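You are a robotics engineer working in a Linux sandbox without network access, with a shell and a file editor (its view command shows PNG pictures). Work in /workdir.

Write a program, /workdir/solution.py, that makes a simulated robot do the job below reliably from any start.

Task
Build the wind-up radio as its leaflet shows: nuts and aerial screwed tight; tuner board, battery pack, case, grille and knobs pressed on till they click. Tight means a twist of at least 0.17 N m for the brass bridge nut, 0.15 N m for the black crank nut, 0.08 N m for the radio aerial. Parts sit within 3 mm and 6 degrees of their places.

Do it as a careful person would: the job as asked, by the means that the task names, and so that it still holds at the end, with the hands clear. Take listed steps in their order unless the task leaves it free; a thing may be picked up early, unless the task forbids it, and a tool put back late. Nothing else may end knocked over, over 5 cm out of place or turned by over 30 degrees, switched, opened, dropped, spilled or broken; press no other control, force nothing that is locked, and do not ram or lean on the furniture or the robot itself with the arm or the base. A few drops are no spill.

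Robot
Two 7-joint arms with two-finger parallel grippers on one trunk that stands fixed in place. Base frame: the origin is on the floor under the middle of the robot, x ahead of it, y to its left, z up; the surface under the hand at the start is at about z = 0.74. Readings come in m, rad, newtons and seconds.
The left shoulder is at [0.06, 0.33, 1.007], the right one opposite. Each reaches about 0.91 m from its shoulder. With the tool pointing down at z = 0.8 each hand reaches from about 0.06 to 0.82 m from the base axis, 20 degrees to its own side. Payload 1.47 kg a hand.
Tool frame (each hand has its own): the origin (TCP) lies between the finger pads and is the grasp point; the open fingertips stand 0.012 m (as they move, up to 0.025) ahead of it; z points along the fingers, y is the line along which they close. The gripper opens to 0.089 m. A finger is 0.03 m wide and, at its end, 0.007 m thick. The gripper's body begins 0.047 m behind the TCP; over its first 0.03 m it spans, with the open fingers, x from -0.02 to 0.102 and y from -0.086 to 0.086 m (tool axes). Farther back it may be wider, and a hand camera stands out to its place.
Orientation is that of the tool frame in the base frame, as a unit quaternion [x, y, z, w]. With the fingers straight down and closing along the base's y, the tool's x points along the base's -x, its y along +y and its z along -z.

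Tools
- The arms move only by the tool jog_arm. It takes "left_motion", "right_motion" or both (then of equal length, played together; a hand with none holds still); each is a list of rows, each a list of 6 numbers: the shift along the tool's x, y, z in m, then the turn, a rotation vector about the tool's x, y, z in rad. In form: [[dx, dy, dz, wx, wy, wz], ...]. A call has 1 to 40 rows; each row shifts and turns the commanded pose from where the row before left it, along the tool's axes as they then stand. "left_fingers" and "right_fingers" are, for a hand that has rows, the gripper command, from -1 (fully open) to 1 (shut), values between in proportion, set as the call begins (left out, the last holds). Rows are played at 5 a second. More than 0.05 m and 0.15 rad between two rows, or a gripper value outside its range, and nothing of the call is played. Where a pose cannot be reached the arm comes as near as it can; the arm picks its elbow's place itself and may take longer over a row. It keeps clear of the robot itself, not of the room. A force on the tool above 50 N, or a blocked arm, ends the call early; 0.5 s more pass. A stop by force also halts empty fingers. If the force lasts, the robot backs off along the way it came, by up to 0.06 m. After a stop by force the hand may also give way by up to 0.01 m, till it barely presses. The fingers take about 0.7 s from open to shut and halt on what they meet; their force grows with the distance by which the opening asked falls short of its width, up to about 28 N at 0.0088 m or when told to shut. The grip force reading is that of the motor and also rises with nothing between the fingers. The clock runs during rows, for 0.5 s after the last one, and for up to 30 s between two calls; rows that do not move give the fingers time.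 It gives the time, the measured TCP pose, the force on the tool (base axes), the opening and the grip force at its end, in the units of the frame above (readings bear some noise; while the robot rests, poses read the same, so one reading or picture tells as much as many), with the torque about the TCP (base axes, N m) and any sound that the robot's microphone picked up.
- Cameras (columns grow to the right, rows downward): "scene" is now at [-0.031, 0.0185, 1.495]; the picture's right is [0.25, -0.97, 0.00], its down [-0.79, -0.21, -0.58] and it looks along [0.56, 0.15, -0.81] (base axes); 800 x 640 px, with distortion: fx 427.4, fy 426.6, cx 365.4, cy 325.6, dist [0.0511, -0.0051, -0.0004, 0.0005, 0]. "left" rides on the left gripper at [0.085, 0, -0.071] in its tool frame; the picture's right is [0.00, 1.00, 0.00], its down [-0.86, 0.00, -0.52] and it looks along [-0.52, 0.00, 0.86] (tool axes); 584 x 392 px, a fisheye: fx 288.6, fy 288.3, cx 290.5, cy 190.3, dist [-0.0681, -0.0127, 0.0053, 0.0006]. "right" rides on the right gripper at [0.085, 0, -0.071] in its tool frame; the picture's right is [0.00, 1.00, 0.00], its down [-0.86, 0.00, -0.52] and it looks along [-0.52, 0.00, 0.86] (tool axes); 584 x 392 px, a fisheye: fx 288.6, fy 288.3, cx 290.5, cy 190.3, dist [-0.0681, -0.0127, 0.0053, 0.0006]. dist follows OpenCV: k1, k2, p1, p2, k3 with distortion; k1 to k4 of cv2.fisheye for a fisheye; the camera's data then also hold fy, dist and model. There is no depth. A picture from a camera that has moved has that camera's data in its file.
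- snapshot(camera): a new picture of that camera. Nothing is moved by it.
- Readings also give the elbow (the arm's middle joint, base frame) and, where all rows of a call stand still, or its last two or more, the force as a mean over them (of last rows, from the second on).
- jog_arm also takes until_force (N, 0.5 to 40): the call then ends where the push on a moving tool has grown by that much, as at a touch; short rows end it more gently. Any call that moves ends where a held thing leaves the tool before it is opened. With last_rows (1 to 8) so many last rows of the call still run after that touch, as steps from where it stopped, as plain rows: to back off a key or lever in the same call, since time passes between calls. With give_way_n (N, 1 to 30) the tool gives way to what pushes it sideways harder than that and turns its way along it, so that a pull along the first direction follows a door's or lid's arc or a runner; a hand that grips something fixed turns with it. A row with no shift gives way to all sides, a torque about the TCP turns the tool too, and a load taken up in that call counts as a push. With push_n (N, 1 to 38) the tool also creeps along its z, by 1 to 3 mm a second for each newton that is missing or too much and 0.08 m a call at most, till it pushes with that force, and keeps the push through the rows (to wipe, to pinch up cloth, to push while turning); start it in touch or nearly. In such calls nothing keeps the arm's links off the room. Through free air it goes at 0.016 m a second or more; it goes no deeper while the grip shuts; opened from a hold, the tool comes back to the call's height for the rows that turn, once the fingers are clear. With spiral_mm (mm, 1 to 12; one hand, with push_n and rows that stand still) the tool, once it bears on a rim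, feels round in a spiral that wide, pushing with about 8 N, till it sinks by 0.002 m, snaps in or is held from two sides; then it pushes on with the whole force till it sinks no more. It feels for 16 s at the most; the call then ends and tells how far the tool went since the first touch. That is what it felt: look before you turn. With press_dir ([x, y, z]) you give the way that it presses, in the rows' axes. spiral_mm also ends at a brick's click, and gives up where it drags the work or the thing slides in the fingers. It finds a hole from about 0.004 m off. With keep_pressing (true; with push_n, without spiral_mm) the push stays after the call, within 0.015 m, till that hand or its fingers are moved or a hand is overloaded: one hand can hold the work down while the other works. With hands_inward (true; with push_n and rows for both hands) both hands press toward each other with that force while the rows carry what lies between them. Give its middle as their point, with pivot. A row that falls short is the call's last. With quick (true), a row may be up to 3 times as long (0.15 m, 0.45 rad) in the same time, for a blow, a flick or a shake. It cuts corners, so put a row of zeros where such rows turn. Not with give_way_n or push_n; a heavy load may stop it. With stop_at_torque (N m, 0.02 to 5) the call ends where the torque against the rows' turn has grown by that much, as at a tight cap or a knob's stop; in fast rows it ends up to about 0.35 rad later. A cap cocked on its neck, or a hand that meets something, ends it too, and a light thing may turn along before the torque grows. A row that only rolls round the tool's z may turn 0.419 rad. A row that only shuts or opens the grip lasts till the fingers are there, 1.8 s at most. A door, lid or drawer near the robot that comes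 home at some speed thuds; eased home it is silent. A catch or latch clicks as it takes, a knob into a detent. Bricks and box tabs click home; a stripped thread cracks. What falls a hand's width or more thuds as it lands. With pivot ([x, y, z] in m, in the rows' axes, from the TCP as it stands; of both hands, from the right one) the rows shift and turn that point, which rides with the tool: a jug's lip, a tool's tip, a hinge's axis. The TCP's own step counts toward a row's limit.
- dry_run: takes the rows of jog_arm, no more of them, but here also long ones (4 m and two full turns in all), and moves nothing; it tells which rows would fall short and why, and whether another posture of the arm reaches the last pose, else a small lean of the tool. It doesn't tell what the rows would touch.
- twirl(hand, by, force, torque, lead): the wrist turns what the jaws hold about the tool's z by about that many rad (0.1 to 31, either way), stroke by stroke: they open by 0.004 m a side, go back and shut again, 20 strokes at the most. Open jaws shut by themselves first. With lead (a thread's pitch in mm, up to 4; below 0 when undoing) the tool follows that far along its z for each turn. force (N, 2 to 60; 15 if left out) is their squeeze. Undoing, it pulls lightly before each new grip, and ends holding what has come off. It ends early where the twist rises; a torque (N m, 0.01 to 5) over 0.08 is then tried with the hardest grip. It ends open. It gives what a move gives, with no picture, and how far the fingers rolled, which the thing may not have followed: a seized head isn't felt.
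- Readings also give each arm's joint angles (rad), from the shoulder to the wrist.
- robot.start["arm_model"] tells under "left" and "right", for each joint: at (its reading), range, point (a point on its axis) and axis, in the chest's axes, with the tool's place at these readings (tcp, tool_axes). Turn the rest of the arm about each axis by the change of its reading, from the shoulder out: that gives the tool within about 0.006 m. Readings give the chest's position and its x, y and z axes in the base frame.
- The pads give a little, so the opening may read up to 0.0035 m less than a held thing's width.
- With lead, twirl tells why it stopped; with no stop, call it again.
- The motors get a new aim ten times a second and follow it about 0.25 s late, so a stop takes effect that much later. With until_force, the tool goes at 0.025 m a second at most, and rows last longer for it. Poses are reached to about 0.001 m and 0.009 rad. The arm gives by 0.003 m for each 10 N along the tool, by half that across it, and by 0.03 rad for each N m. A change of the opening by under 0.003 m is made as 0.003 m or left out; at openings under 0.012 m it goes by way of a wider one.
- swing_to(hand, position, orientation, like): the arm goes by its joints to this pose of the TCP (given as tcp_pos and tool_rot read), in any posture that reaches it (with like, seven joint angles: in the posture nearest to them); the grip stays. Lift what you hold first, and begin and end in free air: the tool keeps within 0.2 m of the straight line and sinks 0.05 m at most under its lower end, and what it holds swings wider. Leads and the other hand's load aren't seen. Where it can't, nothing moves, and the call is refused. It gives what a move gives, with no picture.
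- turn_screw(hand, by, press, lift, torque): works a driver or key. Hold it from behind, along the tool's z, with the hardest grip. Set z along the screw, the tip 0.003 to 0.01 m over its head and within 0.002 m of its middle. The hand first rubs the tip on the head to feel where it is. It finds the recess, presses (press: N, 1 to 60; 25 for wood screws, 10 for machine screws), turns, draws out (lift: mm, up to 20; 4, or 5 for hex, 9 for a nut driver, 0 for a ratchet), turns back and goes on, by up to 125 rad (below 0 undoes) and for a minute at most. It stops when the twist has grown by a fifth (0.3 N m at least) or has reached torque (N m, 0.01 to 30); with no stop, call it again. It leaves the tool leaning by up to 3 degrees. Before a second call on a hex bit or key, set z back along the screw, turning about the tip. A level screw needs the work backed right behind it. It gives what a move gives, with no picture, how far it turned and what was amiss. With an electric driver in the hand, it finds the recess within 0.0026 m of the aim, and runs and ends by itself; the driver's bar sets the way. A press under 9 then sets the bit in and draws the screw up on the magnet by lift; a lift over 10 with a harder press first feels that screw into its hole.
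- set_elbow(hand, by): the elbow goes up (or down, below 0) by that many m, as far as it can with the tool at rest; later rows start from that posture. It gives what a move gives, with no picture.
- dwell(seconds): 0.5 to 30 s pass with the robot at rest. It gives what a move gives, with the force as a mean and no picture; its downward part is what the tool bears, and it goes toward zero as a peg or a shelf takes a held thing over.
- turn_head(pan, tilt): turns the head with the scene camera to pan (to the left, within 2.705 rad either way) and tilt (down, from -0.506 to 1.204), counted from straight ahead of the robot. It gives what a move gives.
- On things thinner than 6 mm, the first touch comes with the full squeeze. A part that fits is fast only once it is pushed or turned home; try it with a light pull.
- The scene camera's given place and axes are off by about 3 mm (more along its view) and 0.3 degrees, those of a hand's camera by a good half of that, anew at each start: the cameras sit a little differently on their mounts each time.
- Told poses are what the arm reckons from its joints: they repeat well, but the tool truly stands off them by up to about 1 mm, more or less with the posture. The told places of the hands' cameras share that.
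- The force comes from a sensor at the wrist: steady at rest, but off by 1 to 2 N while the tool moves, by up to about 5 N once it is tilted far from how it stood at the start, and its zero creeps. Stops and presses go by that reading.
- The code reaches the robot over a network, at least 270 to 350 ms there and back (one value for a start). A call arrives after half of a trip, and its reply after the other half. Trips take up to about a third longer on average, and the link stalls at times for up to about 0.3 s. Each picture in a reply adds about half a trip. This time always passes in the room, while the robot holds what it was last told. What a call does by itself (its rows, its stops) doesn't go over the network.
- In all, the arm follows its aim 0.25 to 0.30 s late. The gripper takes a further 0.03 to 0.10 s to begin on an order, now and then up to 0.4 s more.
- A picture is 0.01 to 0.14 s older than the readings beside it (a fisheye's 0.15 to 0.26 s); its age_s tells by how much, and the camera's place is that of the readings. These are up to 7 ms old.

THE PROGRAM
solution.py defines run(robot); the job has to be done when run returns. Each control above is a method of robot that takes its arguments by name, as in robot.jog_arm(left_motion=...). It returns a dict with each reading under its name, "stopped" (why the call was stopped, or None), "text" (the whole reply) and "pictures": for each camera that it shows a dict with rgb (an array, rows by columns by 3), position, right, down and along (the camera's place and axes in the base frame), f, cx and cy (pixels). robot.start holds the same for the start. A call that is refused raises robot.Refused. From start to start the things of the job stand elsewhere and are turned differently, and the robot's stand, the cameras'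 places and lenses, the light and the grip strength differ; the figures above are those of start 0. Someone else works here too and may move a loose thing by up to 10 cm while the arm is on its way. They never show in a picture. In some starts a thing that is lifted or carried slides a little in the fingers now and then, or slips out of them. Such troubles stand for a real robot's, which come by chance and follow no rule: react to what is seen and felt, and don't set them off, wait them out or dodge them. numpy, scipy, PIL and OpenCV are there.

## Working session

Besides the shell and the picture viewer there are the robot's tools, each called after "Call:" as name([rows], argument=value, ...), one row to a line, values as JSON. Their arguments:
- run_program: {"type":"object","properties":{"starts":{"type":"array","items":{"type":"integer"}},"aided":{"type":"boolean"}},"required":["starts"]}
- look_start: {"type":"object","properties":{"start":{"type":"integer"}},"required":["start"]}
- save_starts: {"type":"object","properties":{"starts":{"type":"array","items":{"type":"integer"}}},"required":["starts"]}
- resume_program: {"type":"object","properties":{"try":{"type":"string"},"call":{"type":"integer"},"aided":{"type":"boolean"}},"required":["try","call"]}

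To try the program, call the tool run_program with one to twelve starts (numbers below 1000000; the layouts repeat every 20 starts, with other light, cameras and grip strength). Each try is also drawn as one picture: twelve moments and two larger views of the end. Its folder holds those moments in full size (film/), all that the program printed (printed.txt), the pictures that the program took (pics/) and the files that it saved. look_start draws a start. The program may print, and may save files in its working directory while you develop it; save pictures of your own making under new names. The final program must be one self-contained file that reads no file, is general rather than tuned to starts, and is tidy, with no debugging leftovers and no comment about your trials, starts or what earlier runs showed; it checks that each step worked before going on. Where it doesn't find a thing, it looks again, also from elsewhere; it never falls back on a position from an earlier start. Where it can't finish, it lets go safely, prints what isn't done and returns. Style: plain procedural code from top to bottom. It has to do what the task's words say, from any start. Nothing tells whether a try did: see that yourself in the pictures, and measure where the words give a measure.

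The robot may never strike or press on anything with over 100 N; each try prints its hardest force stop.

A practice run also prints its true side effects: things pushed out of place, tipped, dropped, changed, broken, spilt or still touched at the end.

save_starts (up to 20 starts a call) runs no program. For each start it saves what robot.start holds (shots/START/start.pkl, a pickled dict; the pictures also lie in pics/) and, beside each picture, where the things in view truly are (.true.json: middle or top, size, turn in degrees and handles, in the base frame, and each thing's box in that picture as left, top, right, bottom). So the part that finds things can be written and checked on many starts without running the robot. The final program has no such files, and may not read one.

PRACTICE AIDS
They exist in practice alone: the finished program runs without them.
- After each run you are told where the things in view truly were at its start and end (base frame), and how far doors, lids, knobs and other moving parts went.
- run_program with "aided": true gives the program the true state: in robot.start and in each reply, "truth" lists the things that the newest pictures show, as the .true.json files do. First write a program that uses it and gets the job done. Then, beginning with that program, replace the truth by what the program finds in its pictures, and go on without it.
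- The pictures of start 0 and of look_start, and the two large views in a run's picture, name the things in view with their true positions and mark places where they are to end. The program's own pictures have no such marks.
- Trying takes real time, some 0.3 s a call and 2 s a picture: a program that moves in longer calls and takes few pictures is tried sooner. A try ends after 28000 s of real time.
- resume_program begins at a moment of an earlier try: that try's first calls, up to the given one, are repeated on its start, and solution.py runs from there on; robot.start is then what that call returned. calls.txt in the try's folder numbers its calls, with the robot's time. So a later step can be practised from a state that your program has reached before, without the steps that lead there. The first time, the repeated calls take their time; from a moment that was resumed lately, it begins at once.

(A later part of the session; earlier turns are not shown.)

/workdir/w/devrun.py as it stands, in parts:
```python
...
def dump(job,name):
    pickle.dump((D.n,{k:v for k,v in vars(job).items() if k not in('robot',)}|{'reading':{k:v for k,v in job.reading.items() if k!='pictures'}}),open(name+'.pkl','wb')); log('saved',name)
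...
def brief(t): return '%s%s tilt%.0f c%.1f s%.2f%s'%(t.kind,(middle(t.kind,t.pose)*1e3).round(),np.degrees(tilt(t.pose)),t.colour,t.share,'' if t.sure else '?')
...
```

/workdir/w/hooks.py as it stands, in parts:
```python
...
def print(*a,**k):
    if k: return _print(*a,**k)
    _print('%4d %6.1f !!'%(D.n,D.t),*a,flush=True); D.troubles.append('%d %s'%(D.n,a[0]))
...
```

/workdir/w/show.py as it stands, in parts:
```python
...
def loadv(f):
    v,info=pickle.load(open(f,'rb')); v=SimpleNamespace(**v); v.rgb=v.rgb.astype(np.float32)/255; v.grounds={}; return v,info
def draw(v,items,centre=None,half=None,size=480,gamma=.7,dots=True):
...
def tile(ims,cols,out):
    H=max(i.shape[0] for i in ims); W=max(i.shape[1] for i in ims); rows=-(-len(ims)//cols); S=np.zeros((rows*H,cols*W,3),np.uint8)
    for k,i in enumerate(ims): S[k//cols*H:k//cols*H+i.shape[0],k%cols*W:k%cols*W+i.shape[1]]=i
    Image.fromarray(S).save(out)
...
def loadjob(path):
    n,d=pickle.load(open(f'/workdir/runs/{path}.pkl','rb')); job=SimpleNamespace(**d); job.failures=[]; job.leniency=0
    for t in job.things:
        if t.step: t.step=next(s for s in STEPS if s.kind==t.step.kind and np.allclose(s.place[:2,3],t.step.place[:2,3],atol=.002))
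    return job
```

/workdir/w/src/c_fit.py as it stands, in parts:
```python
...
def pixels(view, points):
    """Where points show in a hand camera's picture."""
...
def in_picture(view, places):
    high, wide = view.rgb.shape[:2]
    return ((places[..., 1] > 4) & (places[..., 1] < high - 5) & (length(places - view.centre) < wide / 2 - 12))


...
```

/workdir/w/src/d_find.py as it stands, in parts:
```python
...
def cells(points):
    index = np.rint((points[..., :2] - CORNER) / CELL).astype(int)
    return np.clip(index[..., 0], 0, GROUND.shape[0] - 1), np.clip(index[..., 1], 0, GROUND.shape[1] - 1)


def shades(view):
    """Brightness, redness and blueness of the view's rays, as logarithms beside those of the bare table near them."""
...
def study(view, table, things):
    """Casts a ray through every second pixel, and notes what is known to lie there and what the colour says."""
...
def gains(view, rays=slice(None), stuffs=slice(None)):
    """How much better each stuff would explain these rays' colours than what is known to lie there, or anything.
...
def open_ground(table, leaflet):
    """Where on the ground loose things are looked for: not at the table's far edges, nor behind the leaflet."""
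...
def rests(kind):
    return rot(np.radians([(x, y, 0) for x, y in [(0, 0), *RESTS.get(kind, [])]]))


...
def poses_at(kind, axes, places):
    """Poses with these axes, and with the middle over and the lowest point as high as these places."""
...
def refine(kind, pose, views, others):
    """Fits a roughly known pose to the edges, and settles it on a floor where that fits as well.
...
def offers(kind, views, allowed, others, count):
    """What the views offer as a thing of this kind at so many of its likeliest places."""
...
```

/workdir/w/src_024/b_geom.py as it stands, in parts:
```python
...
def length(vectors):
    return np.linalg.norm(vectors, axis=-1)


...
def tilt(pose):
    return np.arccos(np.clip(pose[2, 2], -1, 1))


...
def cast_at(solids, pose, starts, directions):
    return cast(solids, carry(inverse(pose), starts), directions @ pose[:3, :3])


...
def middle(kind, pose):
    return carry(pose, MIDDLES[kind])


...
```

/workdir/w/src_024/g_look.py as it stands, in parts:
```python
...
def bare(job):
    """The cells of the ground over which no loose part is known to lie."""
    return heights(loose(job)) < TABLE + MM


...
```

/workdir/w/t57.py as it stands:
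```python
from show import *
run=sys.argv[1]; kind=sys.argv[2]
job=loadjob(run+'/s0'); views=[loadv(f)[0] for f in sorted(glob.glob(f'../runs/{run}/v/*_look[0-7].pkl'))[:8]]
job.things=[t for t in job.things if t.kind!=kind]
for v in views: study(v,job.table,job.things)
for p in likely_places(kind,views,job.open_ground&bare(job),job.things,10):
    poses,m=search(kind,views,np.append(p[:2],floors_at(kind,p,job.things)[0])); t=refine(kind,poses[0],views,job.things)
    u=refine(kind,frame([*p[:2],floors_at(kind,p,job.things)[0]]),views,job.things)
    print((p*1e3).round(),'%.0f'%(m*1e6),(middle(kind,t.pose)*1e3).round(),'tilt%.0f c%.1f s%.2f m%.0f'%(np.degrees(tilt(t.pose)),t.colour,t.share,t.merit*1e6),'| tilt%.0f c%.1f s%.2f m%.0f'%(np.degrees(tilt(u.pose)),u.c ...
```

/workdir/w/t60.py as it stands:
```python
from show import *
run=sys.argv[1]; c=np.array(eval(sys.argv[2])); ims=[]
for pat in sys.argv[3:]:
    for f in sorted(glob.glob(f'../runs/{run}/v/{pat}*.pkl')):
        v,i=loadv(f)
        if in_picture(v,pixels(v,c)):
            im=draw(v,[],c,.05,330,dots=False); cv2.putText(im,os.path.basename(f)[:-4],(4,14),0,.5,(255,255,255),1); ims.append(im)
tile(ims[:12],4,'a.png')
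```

View /workdir/w/a.png

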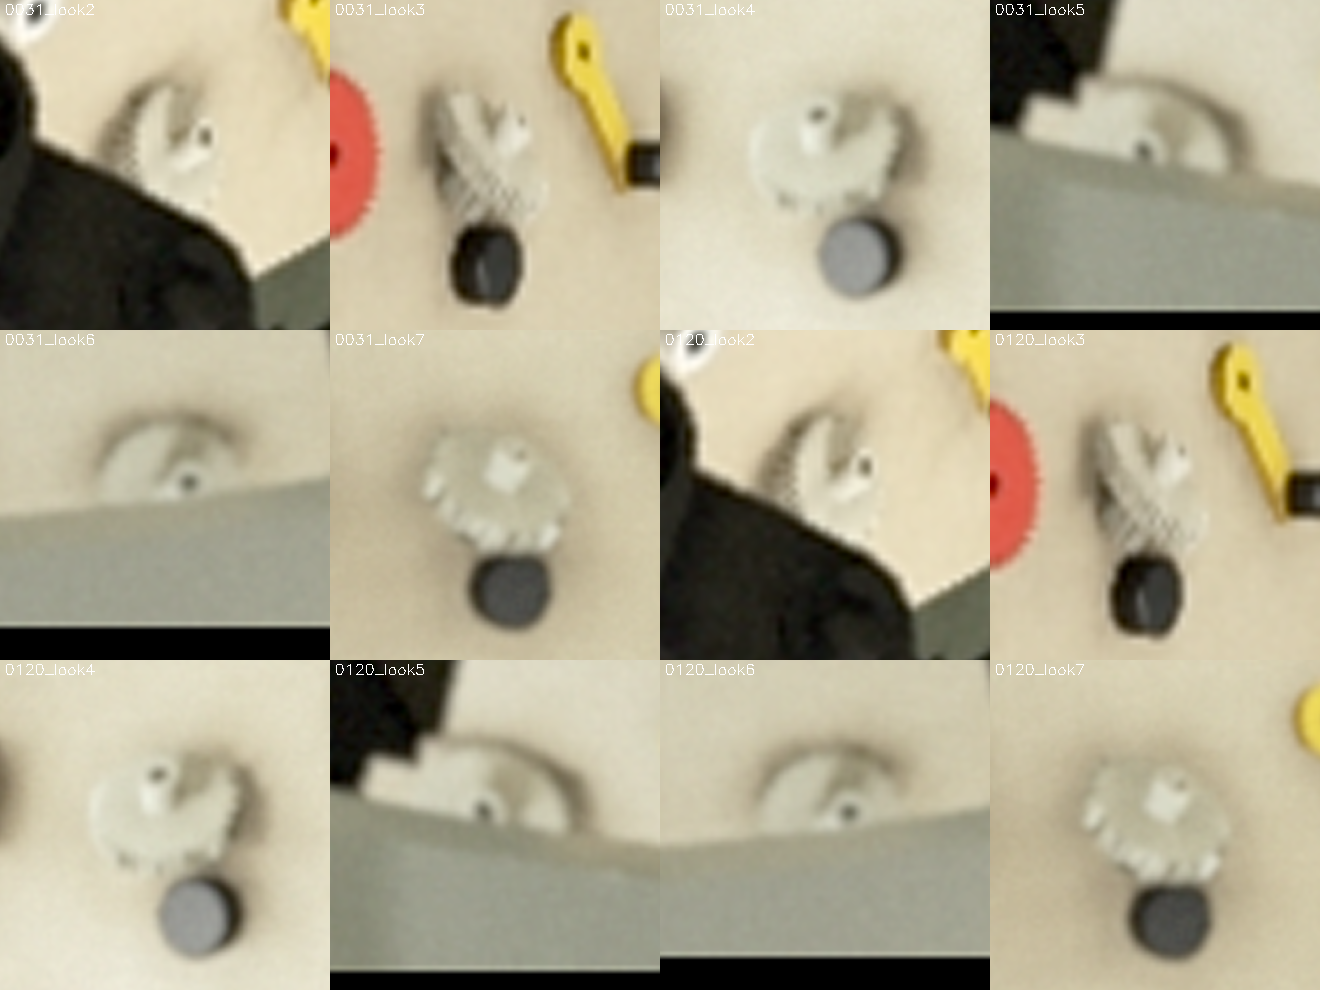

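```bash
cd /workdir/w; grep -v ' \. ' ../runs/026_start75/log.txt | grep -n "examine" | awk '{print $2,$3,$4,$5,$6,$7,$8,$9,$10}' | tr '\n' ';'; cat src/a_models.py | sed -n 1,124p; cat src/c_fit.py
```

```text
31 55.8 examine [ 0.53 -0.33 0.76] 0.05 ;48 113.5 examine [0.64 0.08 0.76] 0.05  ;66 140.7 examine [ 0.62 -0.26 0.8 ] 0.05;84 166.7 examine [ 0.44 -0.31 0.76] 0.05 ;102 202.4 examine [ 0.36 -0.14 0.76] 0.05 ;120 234.7 examine [0.42 0.06 0.76] 0.05  ;138 278.1 examine [0.46 0.25 0.77] 0.05  ;238 451.7 examine [ 0.43 -0.26 0.76] 0.05 ;255 488.2 examine [0.41 0.06 0.76] 0.05  ;273 523.8 examine [ 0.36 -0.14 0.76] 0.05 ;291 557.6 examine [0.54 0.19 0.77] 0.05  ;341 660.8 examine [0.54 0.19 0.77] 0.05  ;358 697.2 examine [0.41 0.06 0.76] 0.05  ;376 733.5 examine [ 0.45 -0.32 0.76] 0.05 ;394 766.5 examine [ 0.36 -0.14 0.76] 0.05 ;441 853.5 examine [ 0.34 -0.15 0.75] 0.05 ;458 895.3 examine [0.54 0.2 0.77] 0.05  ;476 936.9 examine [0.41 0.05 0.76] 0.05  ;494 977.8 examine [0.41 0.09 0.76] 0.05  ;539 1063.8 examine [ 0.45 -0.31 0.76] 0.05 ;556 1101.8 examine [ 0.36 -0.15 0.76] 0.05 ;574 1137.7 examine [0.54 0.2 0.77] 0.05  ;592 1179.4 examine [ 0.45 -0.27 0.76] 0.05 ;641 1275.1 examine [ 0.44 -0.26 0.76] 0.05 ;658 1309.1 examine [ 0.36 -0.14 0.76] 0.05 ;676 1342.3 examine [0.56 0.2 0.77] 0.05  ;695 1383.1 examine [ 0.44 -0.2 0.76] 0.05 ;743 1477.4 examine [ 0.36 -0.14 0.76] 0.05 ;760 1513.9 examine [0.42 0.06 0.76] 0.05  ;778 1561.0 examine [ 0.44 -0.26 0.76] 0.05 ;796 1599.5 examine [ 0.45 -0.32 0.76] 0.05 ;"""Builds the wind-up radio of the leaflet.

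Every part is known as a few simple solids. The hand cameras find the parts by colour and fit the solids to their
edges. A part that lies badly is laid down afresh until it can be taken the way it goes in; it is then set over its
place by sight, put in by feel, and looked at again before the next one is begun.
"""
import functools
import itertools
import re
from types import SimpleNamespace

import cv2
import numpy as np
from scipy.ndimage import maximum_filter1d
from scipy.spatial.transform import Rotation

MM = 0.001
TABLE = 0.74
UP = np.array([0.0, 0.0, 1.0])

# ---------------------------------------------------------------------------------------------------- the things

# How each stuff looks beside the table top, from lit to shaded, all in hundredths: a shade's share, its brightness,
# redness and blueness (see shades), and how much its brightness and its hue vary.
COLOURS = {
    "table": [(70, 12, 0, 0, 5, 1), (17, 1, 1, -1, 7, 2), (9, -14, 3, -3, 10, 2),
              (4, -38, 4, -6, 14, 2), (1, -77, 6, -14, 18, 3)],
    "room": [(10, -40, 25, 6, 14, 6), (15, -41, -17, -1, 15, 3), (22, -70, 45, -4, 15, 5),
             (15, -71, -5, 13, 31, 3), (12, -129, 11, -6, 38, 17), (26, -199, 2, -1, 6, 4)],
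    "wood": [(33, 12, 6, -10, 8, 2), (53, -3, 9, -13, 9, 2), (14, -51, 14, -21, 21, 4)],
    "paper": [(38, 40, -10, 19, 10, 2), (41, -14, -13, 10, 29, 8), (21, -81, -48, 14, 12, 7)],
    "teal": [(27, -26, -41, 17, 16, 6), (34, -42, -62, 20, 11, 4), (39, -106, -44, 2, 21, 8)],
    "blue": [(21, 17, -58, 48, 14, 6), (63, -71, -68, 63, 29, 5), (15, -99, -48, 51, 25, 8)],
    "red": [(18, -16, 59, 8, 11, 7), (19, -40, 83, 3, 11, 6), (33, -56, 104, -5, 9, 5),
            (31, -117, 109, -12, 29, 12)],
    "orange": [(28, -11, 35, -25, 7, 5), (23, -26, 46, -40, 8, 6), (20, -45, 56, -57, 14, 8),
               (29, -116, 69, -56, 21, 11)],
    "yellow": [(22, 5, 4, -49, 8, 4), (33, -4, 7, -65, 9, 5), (23, -11, 8, -87, 8, 6),
               (22, -72, 20, -89, 37, 13)],
    "lime": [(17, 3, -38, -24, 8, 7), (31, -17, -51, -44, 9, 6), (32, -33, -66, -64, 8, 6),
             (20, -102, -48, -73, 32, 14)],
    "green": [(21, -65, -35, -22, 18, 10), (21, -91, -60, -41, 12, 7), (18, -130, -27, -37, 33, 11),
              (40, -136, -62, -54, 14, 8)],
    "white": [(14, 37, -9, 16, 9, 2), (59, 20, -5, 10, 10, 2), (14, -20, -2, 3, 16, 3),
              (13, -68, 5, -13, 22, 5)],
    "cream": [(28, 46, -10, 16, 8, 2), (45, 32, -8, 12, 9, 2), (27, -10, -4, 2, 19, 4)],
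    "brass": [(9, 34, -5, -18, 12, 8), (17, -6, 6, -41, 27, 7), (23, -48, 16, -59, 26, 5),
              (26, -81, 22, -76, 23, 6), (25, -89, 28, -94, 14, 6), (6, -160, 28, -35, 25, 14)],
    "steel": [(17, 20, -9, 15, 29, 4), (24, -39, 4, -12, 17, 4), (26, -42, -2, 1, 37, 4),
              (11, -82, 5, -20, 33, 7), (22, -160, -3, 5, 24, 5)],
    "grey": [(42, -22, -9, 18, 35, 3), (28, -70, -6, 10, 37, 4), (30, -98, -1, -4, 46, 6)],
    "black": [(39, -100, -4, 13, 25, 3), (25, -134, -2, 5, 22, 4), (19, -167, 9, -13, 22, 7),
              (18, -184, -6, 1, 12, 7)],
    "slate": [(78, -88, -7, 15, 22, 2), (15, -126, -4, 9, 22, 3), (7, -151, 3, -3, 33, 5)],
    "hole": [(18, -54, 11, -15, 45, 6), (53, -92, -6, 13, 33, 3), (30, -162, -4, 1, 38, 7)],
}
STUFFS = list(COLOURS)


def disc(stuff, radius, z0, z1, x=0, y=0, top_radius=None):
    """An upright cylinder or cone, given in mm."""
    return [0, x * MM, y * MM, z0 * MM, z1 * MM, radius * MM, (top_radius or radius) * MM, STUFFS.index(stuff)]


def block(stuff, length, width, z0, z1, x=0, y=0):
    """A box, given in mm."""
    return [1, x * MM, y * MM, z0 * MM, z1 * MM, length * MM / 2, width * MM / 2, STUFFS.index(stuff)]


def bore(radius, z0, z1, x=0, y=0):
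    """A hole, as a plug that just shows on the faces at z0 and z1."""
    return disc("hole", radius, z0 - 0.05, z1 + 0.05, x, y)


# Each in its own frame: the origin under its middle, z up as it sits in the radio.
SHAPES = {kind: np.array(solids, np.float32) for kind, solids in {
    "chassis": [block("slate", 241, 153, 0, 11.7),
                block("slate", 230.5, 3, 11.7, 18.5, y=69.6), block("slate", 230.5, 3, 11.7, 18.5, y=-69.6),
                block("slate", 3, 136.2, 11.7, 18.5, x=113.7), block("slate", 3, 136.2, 11.7, 18.5, x=-113.7),
                disc("steel", 2.6, 11.7, 64.5, -92, 35), disc("steel", 2.6, 11.7, 111, -50, 35),
                disc("steel", 2.6, 11.7, 54.5, -15, 35), disc("steel", 2.6, 11.7, 54.5, 15, 35),
                disc("steel", 2.6, 11.7, 64.5, 74, 35),
                disc("grey", 17.4, 11.7, 21.5, 41.2, 35), bore(14.4, 11.7, 21.5, 41.2, 35),
                disc("grey", 19.9, 11.7, 21.5, -68, -35), bore(16.4, 11.7, 21.5, -68, -35),
                disc("grey", 5.3, 11.7, 23.7, -14, -46), disc("grey", 2.5, 23.7, 32.5, -14, -46),
                disc("grey", 5.3, 11.7, 23.7, 20, -23), disc("grey", 2.5, 23.7, 32.5, 20, -23),
                disc("grey", 5.3, 11.7, 23.7, 54, -46), disc("grey", 2.5, 23.7, 32.5, 54, -46),
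                block("grey", 22, 36, 11.7, 27.7, 94, -35), block("hole", 15.4, 29.4, 12, 27.75, 94, -35)],
    "case": [block("teal", 238, 150, 0, 62.7), block("black", 76, 20, 62.7, 78, 16, 16.5),
             block("paper", 71, 17, 77, 78.05, 16, 16.5),
             disc("teal", 25, 62.7, 69, -68, -35), bore(21.7, 62, 69, -68, -35), bore(8.9, 62, 62.7, -50, 35),
             bore(4.6, 62, 62.7, -3, -31), bore(4.6, 62, 62.7, 43, -31),
             disc("steel", 8, 62.7, 74, 98, 45), bore(4.8, 65, 74, 98, 45)],
    "rack": [block("wood", 270, 180, 0, 14.3), bore(16.8, 5, 14.3, 95, -18),
             disc("wood", 2.5, 14.3, 27.5, -100, -22), disc("wood", 2.5, 14.3, 27.5, -45, -22),
             disc("wood", 2.5, 14.3, 27.5, -95, 48), disc("wood", 2.5, 14.3, 27.5, -20, 48),
             disc("wood", 2.5, 14.3, 27.5, 45, 48),
             block("wood", 10, 28, 14.3, 26, -90, -72), block("wood", 10, 28, 14.3, 26, 30, -72)],
    "leaflet": [block("paper", 424, 320, 0, 3)],
    "bridge": [block("blue", 190, 26, 0, 6), bore(3.2, 0, 6, -83), bore(8.5, 0, 6, -41), bore(3.2, 0, 6, -6),
               bore(3.2, 0, 6, 24), bore(3.2, 0, 6, 83)],
    "tuner": [block("green", 83.4, 37.6, 0, 2.9), bore(3.3, 0, 2.9, -34, -11), bore(3.3, 0, 2.9, 0, 12),
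              bore(3.3, 0, 2.9, 34, -11), block("white", 19.6, 21, 2.9, 19.6, -23, 4), disc("steel", 8.4, 2.9, 17.6, 23, 4),
              disc("brass", 2.7, 19.6, 61.3, -23, 4), disc("brass", 2.7, 17.6, 61.3, 23, 4),
              block("black", 17, 7.2, 2.9, 4.5, 0, -9)],
    "battery": [block("lime", 13.6, 27.6, 0.3, 49.5), disc("steel", 2.7, 49, 49.8, y=-7), disc("steel", 2.7, 49, 49.8, y=7)],
    "red gear": [disc("red", 6.8, 0, 14.5), disc("red", 8.2, 14.5, 24), disc("red", 18.8, 24, 32.7), bore(3.1, 0, 32.7)],
    "knob": [disc("orange", 12.4, 0, 14.2), disc("orange", 12.4, 14.2, 15.8, top_radius=11), bore(3.5, 0, 10)],
    "grille": [disc("white", 28.8, 0, 11.2), disc("white", 28.8, 11.2, 12.8, top_radius=28), bore(25.3, 0, 10)],
    "drum": [disc("grey", 25.9, 0, 12), disc("brass", 7.7, 12, 80), bore(3, 0, 80)],
    "speaker": [disc("black", 16, 0, 20), disc("steel", 12.8, 20, 41.7, top_radius=26.7), disc("steel", 27.7, 41.7, 48.3),
                disc("black", 24.5, 47, 48.35)],
    "crank": [disc("yellow", 12, 0, 8.3), bore(3.2, 0, 8.3), block("yellow", 45.5, 13.4, 0, 8.4, x=32.8),
              disc("black", 7.8, 8.4, 26.6, x=48.2), disc("black", 7.8, 26.6, 29.6, x=48.2, top_radius=5)],
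    "cream gear": [disc("cream", 8.7, 0, 15), disc("cream", 21.3, 15, 24), disc("cream", 6.3, 24, 34.2),
                   bore(3.2, 0, 34.2)],
    "aerial": [disc("brass", 2.8, 0, 10), disc("black", 7.7, 10, 31), disc("steel", 2.7, 31, 84), disc("steel", 2, 84, 101),
               disc("steel", 2.8, 101, 105.5)],
    "dynamo": [disc("black", 12, 0, 2.6, top_radius=13.6), disc("steel", 13.6, 2.6, 21.7), disc("brass", 7.2, 21.7, 32.2)],
    "spacer": [disc("white", 7.9, 0, 34.6), bore(3.4, 0, 34.6)],
    "brass nut": [disc("brass", 6.9, 0, 3), disc("brass", 11.6, 3, 14.2), bore(3.1, 0, 14.2)],
    "black nut": [disc("black", 12.1, 0, 15), disc("black", 12.1, 15, 16.3, top_radius=10.9), bore(3, 0, 10)],
}.items()}


# ---------------------------------------------------------------------------------------------------- seeing


def pixels(view, points):
    """Where points show in a hand camera's picture."""
    local = (points - view.eye) @ view.axes.T
    aside = np.hypot(local[..., 0], local[..., 1]) + 1e-12
    angle = np.arctan2(aside, local[..., 2])
    bent = angle * np.polyval([*view.dist[::-1], 1], angle * angle)
    return local[..., :2] * (bent / aside)[..., None] * view.focus + view.centre


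def sight_lines(view, places):
    """The directions in which these places of the picture lie."""
    flat = (places - view.centre) / view.focus
    bent = angle = np.minimum(length(flat) + 1e-12, 1.1)
    for _ in range(8):
        angle = bent / np.polyval([*view.dist[::-1], 1], angle * angle)
    return np.concatenate([unit(flat) * np.sin(angle)[..., None], np.cos(angle)[..., None]], -1) @ view.axes


def in_picture(view, places):
    high, wide = view.rgb.shape[:2]
    return ((places[..., 1] > 4) & (places[..., 1] < high - 5) & (length(places - view.centre) < wide / 2 - 12))


def sample(image, places):
    places = places.astype(np.float32).reshape(len(places), -1, 2)
    return cv2.remap(image, places[..., 0], places[..., 1], cv2.INTER_LINEAR, borderMode=cv2.BORDER_REPLICATE)


def unhidden(view, points, screens, slack=0.3 * MM):
    """Which points no screen (solids and their pose) hides from the camera."""
    distance = length(points - view.eye)
    lines = (points - view.eye) / distance[:, None]
    seen = np.ones(len(points), bool)
    for solids, pose in screens:
        seen &= cast_at(solids, pose, view.eye, lines)[0] > distance - slack
    return seen


def find_edges(view, solids, pose, screens, reach):
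    """For the solids' edges in sight: the points, the normals in the picture, how far along them (px) the picture's
    own edges lie, and how clear those are (0 to 1)."""
    step = 3 * length(pose[:3, 3] - view.eye) / view.focus[0]
    points, directions = edges(solids, step, carry(inverse(pose), view.eye))
    points, directions = carry(pose, points), directions @ pose[:3, :3].T
    keep = in_picture(view, pixels(view, points))
    keep[keep] = unhidden(view, points[keep], [(solids, pose), *screens])
    points, directions = points[keep], directions[keep]
    if len(points) == 0:
        return points, points[:, :2], points[:, 0], points[:, 0]
    places = pixels(view, points)
    along = unit(pixels(view, points + 1e-4 * directions) - places)
    normals = along[:, ::-1] * [1, -1]
    offsets = np.arange(-reach - 1.5, reach + 1.6, 0.5)
    profile = sum(sample(view.rgb, (places + aside * along)[:, None] + offsets[:, None] * normals[:, None])
                  for aside in (-1, 0, 1)) / 3
    change = length(profile[:, 4:] - profile[:, :-4])
    peak = (change[:, 1:-1] >= change[:, :-2]) & (change[:, 1:-1] > change[:, 2:])
    merit = peak * np.sqrt(change[:, 1:-1]) * np.exp(-(offsets[3:-3] / reach) ** 2)
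    best, rows = merit.argmax(1) + 1, np.arange(len(points))
    before, top, after = (change[rows, best + i] for i in (-1, 0, 1))
    gap = offsets[best + 2] + np.clip(0.25 * (after - before) / (2 * top - before - after + 1e-9), -0.25, 0.25)
    return points, normals, gap, (merit.max(1) > 0) * top ** 2 / (top ** 2 + 0.06 ** 2)


def fit(solids, pose, views, spread, screens=(), axes=np.eye(3), reaches=(6, 4, 3, 2, 2)):
    """Moves the solids till their edges lie on those of the pictures.

    spread tells how far the pose may be off, along and about the given axes. Gives the pose and the share of the
    edges that were found where they should be."""
    pivot = edges(solids, 0.01)[0].mean(0)
    guess, share = pose, 0.0
    for reach in reaches:
        centre, rows, gaps, clarity = carry(pose, pivot), [], [], []
        for view in views:
            points, normals, gap, clear = find_edges(view, solids, pose, [*view.screens, *screens], reach)
            places = pixels(view, points)
            slopes = np.stack([((pixels(view, points + 1e-5 * axis) - places) * normals).sum(1) for axis in np.eye(3)], 1)
            rows.append(np.hstack([slopes @ axes, np.cross(points - centre, slopes) @ axes]) / 1e-5 * spread)
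            gaps.append(gap)
            clarity.append(clear)
        rows, gaps, clarity = np.concatenate(rows), np.concatenate(gaps), np.concatenate(clarity)
        if len(gaps) < 12:
            return pose, 0.0
        drift = np.concatenate([(centre - carry(guess, pivot)) @ axes, rotvec(pose @ inverse(guess)) @ axes]) / spread
        step = np.zeros(6)
        for _ in range(5):
            weight = min(1.0, 40 / len(gaps)) * clarity / (1 + ((gaps - rows @ step) / (reach / 4)) ** 2)
            step = np.linalg.solve(rows.T * weight @ rows + np.eye(6), rows.T * weight @ gaps - drift)
        share = np.mean(clarity * (np.abs(gaps - rows @ step) < 0.8))
        step *= spread
        pose = shifted(turned(pose, axes @ step[3:], centre), axes @ step[:3])
    return pose, share


def make_view(picture, width, offset):
    """A hand camera's picture with all that is needed to measure in it; offset corrects the camera's place."""
    left, _, right = np.linalg.svd(np.array([picture["right"], picture["down"], picture["along"]]))
    tool = frame(picture["position"], (left @ right).T) @ inverse(CAMERA)
    return SimpleNamespace(rgb=picture["rgb"].astype(np.float32) / 255, axes=left @ right, tool=tool,
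                           eye=picture["position"] + tool[:3, :3] @ offset, dist=np.array(picture["dist"]),
                           focus=np.array([picture["f"], picture["fy"]]),
                           centre=np.array([picture["cx"], picture["cy"]]) - 0.5,
                           width=width, grounds={}, screens=[(np.vstack([fingers(width), knuckles(width)]), tool)])


def camera_error(view):
    """How far the camera truly sits from where the view has it (tool axes), by the fingers in its picture."""
    bare = SimpleNamespace(**{**vars(view), "screens": [(knuckles(view.width), view.tool)]})
    starts = [view.tool @ frame(np.array(shift) * MM) for shift in [(0, 0, 0), *itertools.product((-3, 3), repeat=3)]]
    pose, _ = max((fit(fingers(view.width), start, [bare], np.array([4 * MM] * 3 + [1e-5] * 3), reaches=(10, 8, 6, 4, 3, 2, 2))
                   for start in starts), key=lambda found: found[1])
    return (view.tool[:3, 3] - pose[:3, 3]) @ view.tool[:3, :3]
```

```bash
cd /workdir/w; python3 - <<'E'
from show import *
import glob
c=np.array([.366,-.146,.758]); ims=[]
for f in sorted(glob.glob('../runs/026_start75/v/*_look*.pkl')):
    v,i=loadv(f)
    if length(v.eye-c)<.26 and in_picture(v,pixels(v,c)):
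        im=draw(v,[],c,.05,330,dots=False); cv2.putText(im,os.path.basename(f)[:-4],(4,14),0,.5,(255,255,255),1); ims.append(im); print(os.path.basename(f),length(v.eye-c).round(2),end='; ')
tile(ims[:12],4,'a.png')
E
```

```text
0138_look1.pkl 0.25; 0412_look0.pkl 0.18; 0412_look1.pkl 0.19; 0412_look2.pkl 0.18; 0610_look0.pkl 0.24; 0713_look0.pkl 0.22; 0713_look1.pkl 0.16; 0713_look2.pkl 0.17; 
```

View /workdir/w/a.png

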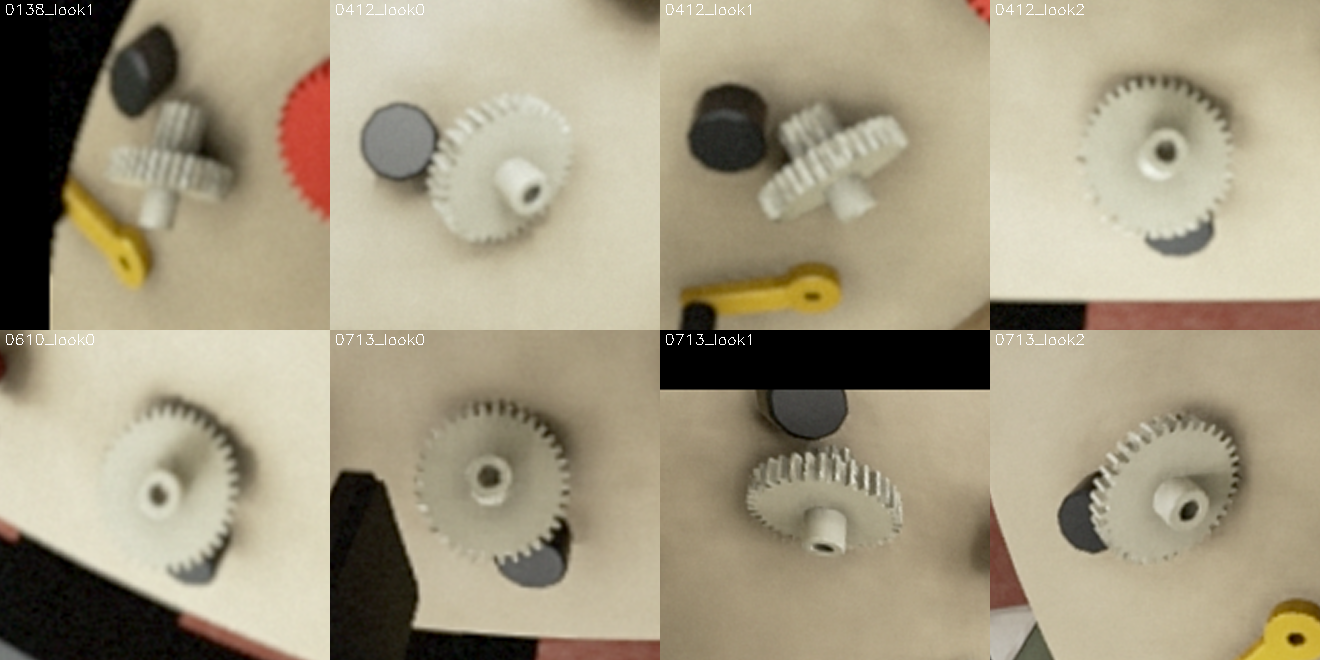

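```bash
cd /workdir/w; cat > t61.py <<'E'
from show import *
run='026_start75'; job=loadjob(run+'/s2'); kind='cream gear'
views=[loadv(f)[0] for f in sorted(glob.glob(f'../runs/{run}/v/0412_look[0-2].pkl'))]
for v in views: study(v,job.table,job.things)
best=None
for yaw in np.arange(0,6.28,.4):
    P=poses_at(kind,(rot([0,0,yaw])@rests(kind)[1])[None],np.array([[.366,-.146,TABLE]]))[0]
    t=refine(kind,P,views,job.things)
    if best is None or t.share>best.share: best=t
print(brief(best) if 'brief' in globals() else (middle(kind,best.pose),np.degrees(tilt(best.pose)),best.colour,best.share,best.merit))
pickle.dump(best.pose,open('cream75.pkl','wb'))
for pat in ('0412_look[0-2]','0713_look[0-2]','0031_look[2-7]'):
  for f in sorted(glob.glob(f'../runs/{run}/v/{pat}.pkl')):
    v=loadv(f)[0]; study(v,job.table,job.things); sh=shades(v)
    d,s=cast_at(SHAPES[kind],best.pose,v.eye,v.lines); m=(d<v.depth)&(v.purity>.6)&(s==STUFFS.index('cream'))
    if m.sum()>5: print(os.path.basename(f),m.sum(),(np.percentile(sh[m],[15,50,85],axis=0).T*100).round().tolist(),gains(v,np.flatnonzero(m))[:,STUFFS.index('cream')].mean().round(2))
for c in offers(kind,views,job.open_ground&bare(job)&(length(GROUND-[.36,-.14])<.06),job.things,4): print(middle(kind,c.pose),np.degrees(tilt(c.pose)),c.colour,c.share)
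E
python3 t61.py; ls *.py | tr '\n' ' '
```

```text
(array([ 0.37, -0.15,  0.76]), np.float64(46.032448624854794), np.float32(-0.9704155), np.float32(0.40685785), np.float64(-0.0005183477536775172))
0412_look0.pkl 747 [[2.0, 9.0, 14.0], [-3.0, -2.0, -1.0], [-1.0, 1.0, 3.0]] -1.72
0412_look1.pkl 481 [[-4.0, 10.0, 24.0], [-6.0, -5.0, -3.0], [2.0, 7.0, 11.0]] 1.33
0412_look2.pkl 897 [[-4.0, 10.0, 14.0], [-3.0, -2.0, -1.0], [-2.0, 1.0, 3.0]] -1.59
0713_look0.pkl 553 [[-10.0, 7.0, 16.0], [-4.0, -4.0, -3.0], [-1.0, 1.0, 3.0]] 0.51
0713_look1.pkl 634 [[-10.0, 11.0, 20.0], [-7.0, -6.0, -4.0], [1.0, 3.0, 6.0]] 1.88
0713_look2.pkl 805 [[-4.0, 10.0, 15.0], [-5.0, -4.0, -3.0], [1.0, 3.0, 5.0]] 1.26
0031_look3.pkl 53 [[-9.0, 9.0, 17.0], [-4.0, -3.0, -1.0], [2.0, 4.0, 6.0]] 0.68
0031_look4.pkl 165 [[-10.0, 9.0, 14.0], [-3.0, -2.0, -1.0], [-2.0, 2.0, 3.0]] -1.22
0031_look7.pkl 177 [[-3.0, 3.0, 12.0], [-4.0, -3.0, -2.0], [-1.0, 1.0, 6.0]] -0.38
ba.py build.py dev0.py devrun.py ed.py exp.py exp_drop.py exp_full.py fake.py geo.py gmm.py hooks.py hooks_fmt.py kin.py label.py leaf.py lib.py m1.py mem.py show.py summ.py t1.py t10.py t11.py t12.py t13.py t14.py t15.py t16.py t17.py t18.py t19.py t2.py t20.py t21.py t22.py t23.py t24.py t25.py t26.py t27.py t28.py t29.py t3.py t30.py t31.py t32.py t33.py t34.py t35.py t36.py t37.py t37b.py t38.py t39.py t4.py t40.py t41.py t42.py t43.py t44.py t45.py t46.py t47.py t48.py t5.py t50.py t51.py t52.py t53.py t54.py t55.py t56.py t57.py t58.py t59.py t6.py t60.py t61.py t7.py t8.py t9.py train.py 
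```

```bash
cd /workdir/w; cat t24.py t59.py t58.py; wc -l runs.txt; ls -d ../runs/*_start{8,28,48,68,15,35,55,75} 2>/dev/null | tr '\n' ' '; df -h /workdir | tail -1
```

```text
from show import *
KIND.update({'tuning knob':'knob'})
def check(run):
    s=int(run.split('start')[1]); f=sorted(glob.glob(f'../runs/{run}/*.pkl')); n,d=pickle.load(open([x for x in f if x.endswith(('/s1.pkl','/s0.pkl'))][0] if any(x.endswith(('/s1.pkl','/s0.pkl')) for x in f) else f[0],'rb')); job=SimpleNamespace(**d); job.leniency=0
    tag=sorted(os.listdir(f'../runs/{run}/v'))[0][:4]
    views=[loadv(f)[0] for f in sorted(glob.glob(f'../runs/{run}/v/{tag}_look*.pkl'))]
    job.things=[t for t in job.things if t.kind in FURNISHINGS]; c=time.process_time()
    recognise(job,views,job.open_ground,0); n=len(job.things); recognise(job,views,job.open_ground,.8); out=['+'+t.kind for t in job.things[n:]]
    T=[(KIND[t['name']],np.array(t['centre'])) for t in truth(s) if t['name'] in KIND]
    for t in loose(job):
        e=[length(p-middle(t.kind,t.pose)) for k,p in T if k==t.kind]
        if e and min(e)>4*MM: out.append('WRONG %s %.0fmm c%.1f s%.2f'%(t.kind,min(e)*1e3,t.colour,t.share))
        elif not credible(t,.5): out.append('weak %s %.1f'%(t.kind,t.colour+5*t.share))
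    print(run,'missing',missing(job),out,'%.0fs'%(time.process_time()-c),flush=True)
for r in sys.argv[1:]: check(r)
from fake import *
for s in range(20):
    st=pickle.load(open(f'../shots/{s}/start.pkl','rb')); job=new_job(SimpleNamespace(start=st)); job.robot=R=Fake(job)
    photograph=lambda job,h:SimpleNamespace(); survey.__globals__['photograph']=photograph
    try: survey(job,0); park(job,'right'); print(s,''.join(R.log))
    except Trouble as e: print(s,'FAIL',''.join(R.log))
job=loadjob('024_start67/end'); job.robot=R=Fake(job); sight_load=lay_down.__globals__['sight_load']=lambda *a:0; lay_down.__globals__['photograph']=lambda job,h:SimpleNamespace(tool=tool(job,h))
t=job.held; put_back(job); print(R.log,t.pose[:3,3],angles(job,'left'))
from show import *
def check(run):
    s=int(run.split('start')[1]); job=loadjob(run+'/s0'); job.leniency=0
    tag=sorted(os.listdir(f'../runs/{run}/v'))[0][:4]
    views=[loadv(f)[0] for f in sorted(glob.glob(f'../runs/{run}/v/{tag}_look*.pkl'))]
    job.things=[t for t in job.things if t.kind!='spacer']
    import builtins; global missing; m0=missing; missing=lambda job:[k for k in m0(job) if k=='spacer']
    import show; g=recognise.__globals__; g['missing']=missing
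    recognise(job,views,job.open_ground,0); n=len(job.things); recognise(job,views,job.open_ground,.8)
    g['missing']=missing=m0
    T=[np.array(t['centre']) for t in truth(s) if 'spacer' in t['name']]; out=[]
    for i,t in enumerate(job.things):
        if t.kind=='spacer': e=min([length(p-middle(t.kind,t.pose)) for p in T]+[9]); out.append(('WRONG' if e>4*MM else '')+'+'*(i>=n)+'%.1f'%(t.colour+5*t.share))
    print(run.replace('start',''),*out,'MISS'*(2-len(out)),end=' | ',flush=True)
for r in sys.argv[1:]:
    try: check(r)
    except Exception as e: print(r,'ERR',end=' | ')
print()
44 runs.txt
../runs/005_start15 ../runs/005_start8 ../runs/018_start8 ../runs/020_start35 ../runs/021_start55 ../runs/024_start68 ../runs/026_start75 /dev/vda        252G   13G   69G  16% /
```

```bash
cd /workdir/w; grep -v ' \. ' ../runs/026_start124/log.txt | sed -n '/==== 10 tuner/,$p' | cut -c1-230 | head -120
```

```text
 735 1388.2 ==== 10 tuner
 766 1441.0 recognised missing ['tuner']
 766 1441.0 recognised missing ['tuner']
 766 1441.0 examine [0.47 0.04 0.76] 0.05
 783 1477.9 recognised crank[463.  52. 755.] tilt0 c1.9 s0.71?; missing ['tuner']
 783 1477.9 recognised missing ['tuner']
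 783 1477.9 recognised missing ['tuner']
 783 1477.9 recognised missing ['tuner']
 783 1477.9 recognised missing ['tuner']
 783 1477.9 recognised missing ['tuner']
 783 1477.9 recognised missing ['tuner']
 805 1530.1 POSTURE right [-1.01 -0.02  1.14  2.19 -0.12  0.43  0.23] [-0.7  -0.01  0.83  2.19 -0.13  0.43  0.24]
 813 1540.0 recognised missing ['tuner']
 813 1540.0 recognised missing ['tuner']
 813 1540.0 examine [0.47 0.04 0.76] 0.05
 830 1577.3 recognised crank[463.  52. 755.] tilt0 c1.8 s0.75?; missing ['tuner']
 830 1577.3 recognised missing ['tuner']
 830 1577.3 recognised missing ['tuner']
 830 1577.3 recognised missing ['tuner']
 830 1577.3 recognised missing ['tuner']
 830 1577.3 recognised missing ['tuner']
 830 1577.3 recognised missing ['tuner']
 859 1639.7 recognised missing ['tuner']
 859 1639.7 recognised missing ['tuner']
 859 1639.7 examine [0.47 0.04 0.76] 0.05
 876 1674.4 recognised crank[463.  52. 755.] tilt0 c1.7 s0.68?; missing ['tuner']
 876 1674.4 recognised missing ['tuner']
 876 1674.4 recognised missing ['tuner']
 876 1674.4 recognised missing ['tuner']
 876 1674.4 recognised missing ['tuner']
 876 1674.4 recognised missing ['tuner']
 876 1674.4 recognised missing ['tuner']
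 905 1738.5 recognised missing ['tuner']
 905 1738.5 recognised missing ['tuner']
 905 1738.5 examine [0.47 0.04 0.76] 0.05
 922 1775.9 recognised crank[463.  52. 755.] tilt0 c1.9 s0.69?; missing ['tuner']
 922 1775.9 recognised missing ['tuner']
 922 1775.9 recognised missing ['tuner']
 922 1775.9 recognised missing ['tuner']
 922 1775.9 recognised missing ['tuner']
 922 1775.9 recognised missing ['tuner']
 922 1775.9 recognised missing ['tuner']
 953 1840.6 recognised missing ['tuner']
 953 1840.6 recognised missing ['tuner']
 953 1840.6 examine [0.47 0.04 0.76] 0.05
 970 1873.5 recognised crank[463.  52. 755.] tilt0 c1.9 s0.72?; missing ['tuner']
 970 1873.5 recognised missing ['tuner']
 970 1873.5 recognised missing ['tuner']
 970 1873.5 examine [ 0.8  -0.55  0.76] 0.05
 984 1900.6 recognised missing ['tuner']
 984 1900.6 recognised missing ['tuner']
 984 1900.6 recognised missing ['tuner']
 984 1900.6 recognised missing ['tuner']
 984 1900.6 recognised missing ['tuner']
1014 1962.1 recognised missing ['tuner']
1014 1962.1 recognised missing ['tuner']
1014 1962.1 examine [0.47 0.04 0.76] 0.05
1031 1999.3 recognised crank[463.  52. 755.] tilt0 c1.8 s0.72?; missing ['tuner']
1031 1999.3 recognised missing ['tuner']
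1031 1999.3 recognised missing ['tuner']
1031 1999.3 examine [0.54 0.2  0.79] 0.05
1040 2026.4 POSTURE left [ 0.74  0.   -0.39  2.22 -0.27  0.78 -2.09] [ 0.32 -0.    0.04  2.22 -0.27  0.78 -2.09]
1050 2037.4 recognised missing ['tuner']
1050 2037.4 recognised missing ['tuner']
1050 2037.4 recognised missing ['tuner']
1050 2037.4 recognised missing ['tuner']
1050 2037.4 recognised missing ['tuner']
1050 2037.4 !! tuner: the tuner wasn't found
1078 2093.6 recognised missing ['tuner']
1078 2093.6 recognised missing ['tuner']
1078 2093.6 examine [0.47 0.04 0.76] 0.05
1095 2130.1 recognised crank[463.  52. 755.] tilt0 c1.9 s0.69?; missing ['tuner']
1095 2130.1 recognised missing ['tuner']
1095 2130.1 recognised missing ['tuner']
1095 2130.1 recognised missing ['tuner']
1095 2130.1 recognised missing ['tuner']
1095 2130.1 recognised missing ['tuner']
1095 2130.1 recognised missing ['tuner']
1126 2194.4 recognised missing ['tuner']
1126 2194.4 recognised missing ['tuner']
1126 2194.4 examine [ 0.6  -0.29  0.77] 0.05
1143 2229.9 recognised missing ['tuner']
1143 2229.9 recognised missing ['tuner']
1143 2229.9 recognised missing ['tuner']
1143 2229.9 examine [ 0.6  -0.25  0.77] 0.05
1159 2261.8 recognised missing ['tuner']
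1159 2261.8 recognised missing ['tuner']
1159 2261.8 recognised missing ['tuner']
1159 2261.8 examine [ 0.68 -0.55  0.76] 0.05
1175 2294.6 recognised missing ['tuner']
1175 2294.6 recognised missing ['tuner']
1175 2294.6 recognised missing ['tuner']
1206 2351.4 recognised missing ['tuner']
1206 2351.4 recognised missing ['tuner']
1206 2351.4 examine [0.47 0.04 0.76] 0.05
1223 2387.6 recognised crank[463.  52. 755.] tilt0 c1.9 s0.75?; missing ['tuner']
1223 2387.6 recognised missing ['tuner']
1223 2387.6 recognised missing ['tuner']
1223 2387.6 recognised missing ['tuner']
1223 2387.6 recognised missing ['tuner']
1223 2387.6 recognised missing ['tuner']
1223 2387.6 recognised missing ['tuner']
1253 2448.6 recognised missing ['tuner']
1253 2448.6 recognised missing ['tuner']
1253 2448.6 examine [ 0.61 -0.29  0.77] 0.05
1270 2490.0 recognised missing ['tuner']
1270 2490.0 recognised missing ['tuner']
1270 2490.0 recognised missing ['tuner']
1270 2490.0 examine [0.47 0.04 0.76] 0.05
1288 2527.5 recognised crank[463.  52. 755.] tilt0 c1.9 s0.68?; missing ['tuner']
1288 2527.5 recognised missing ['tuner']
1288 2527.5 recognised missing ['tuner']
1288 2527.5 recognised missing ['tuner']
1288 2527.5 recognised missing ['tuner']
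1318 2588.4 recognised missing ['tuner']
1318 2588.4 recognised missing ['tuner']
1318 2588.4 examine [0.47 0.04 0.76] 0.05
1335 2626.8 recognised crank[463.  52. 755.] tilt0 c1.9 s0.74?; missing ['tuner']
1335 2626.8 recognised missing ['tuner']
1335 2626.8 recognised missing ['tuner']
```

```bash
cd /workdir/w; grep -v ' \. ' ../runs/026_start124/log.txt | head -12 | cut -c1-150; python3 t57.py 026_start124 tuner; sed -i 's/im=draw(v,\[\],c,.05,330/im=draw(v,[],c,float(os.environ.get("H",.05)),330/' t60.py; H=.09 python3 t60.py 026_start124 "[.352,.14,.745]" 0031 0766; python3 - <<'E'
import sys; sys.path.insert(0,'/workdir/w')
from show import *
for r in ('026_start124','024_start64'):
    job=loadjob(r+'/s0'); i=np.nonzero(job.table[:,cells(np.array([0,.14]))[1]])[0].min(); j=np.nonzero(job.open_ground[:,cells(np.array([0,.14]))[1]])[0].min(); print(r,GROUND[i,0,0],GROUND[j,0,0],[ (t.kind,middle(t.kind,t.pose)) for t in job.things if t.kind=='tuner'])
E
```

```text
  31   55.2 recognised bridge[ 566. -199.  769.] tilt0 c2.1 s0.68?; grille[390. 329. 746.] tilt0 c2.2 s0.79?; speaker[567. -16. 764.] tilt0 c1.8 s0.66
  31   55.2 recognised missing ['tuner']
  31   55.2 examine [0.47 0.04 0.76] 0.05
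  48  111.1 recognised crank[463.  52. 755.] tilt0 c1.9 s0.71?; missing ['tuner']
  48  111.1 recognised missing ['tuner']
  48  111.1 recognised missing ['tuner']
  48  111.1 recognised missing ['tuner']
  48  111.1 recognised missing ['tuner']
  48  111.1 recognised missing ['tuner']
  48  111.1 recognised missing ['tuner']
  48  111.1 saved s0
  48  111.1 ==== 0 dynamo
[472.  40. 740.] -899 [442.  41. 793.] tilt81 c-1.0 s0.06 m-1916 | tilt0 c-1.6 s0.09 m-5416
026_start124 0.33199999999999996 0.31200000000000006 []
024_start64 0.33199999999999996 0.31200000000000006 [('tuner', array([0.35, 0.14, 0.75]))]
```

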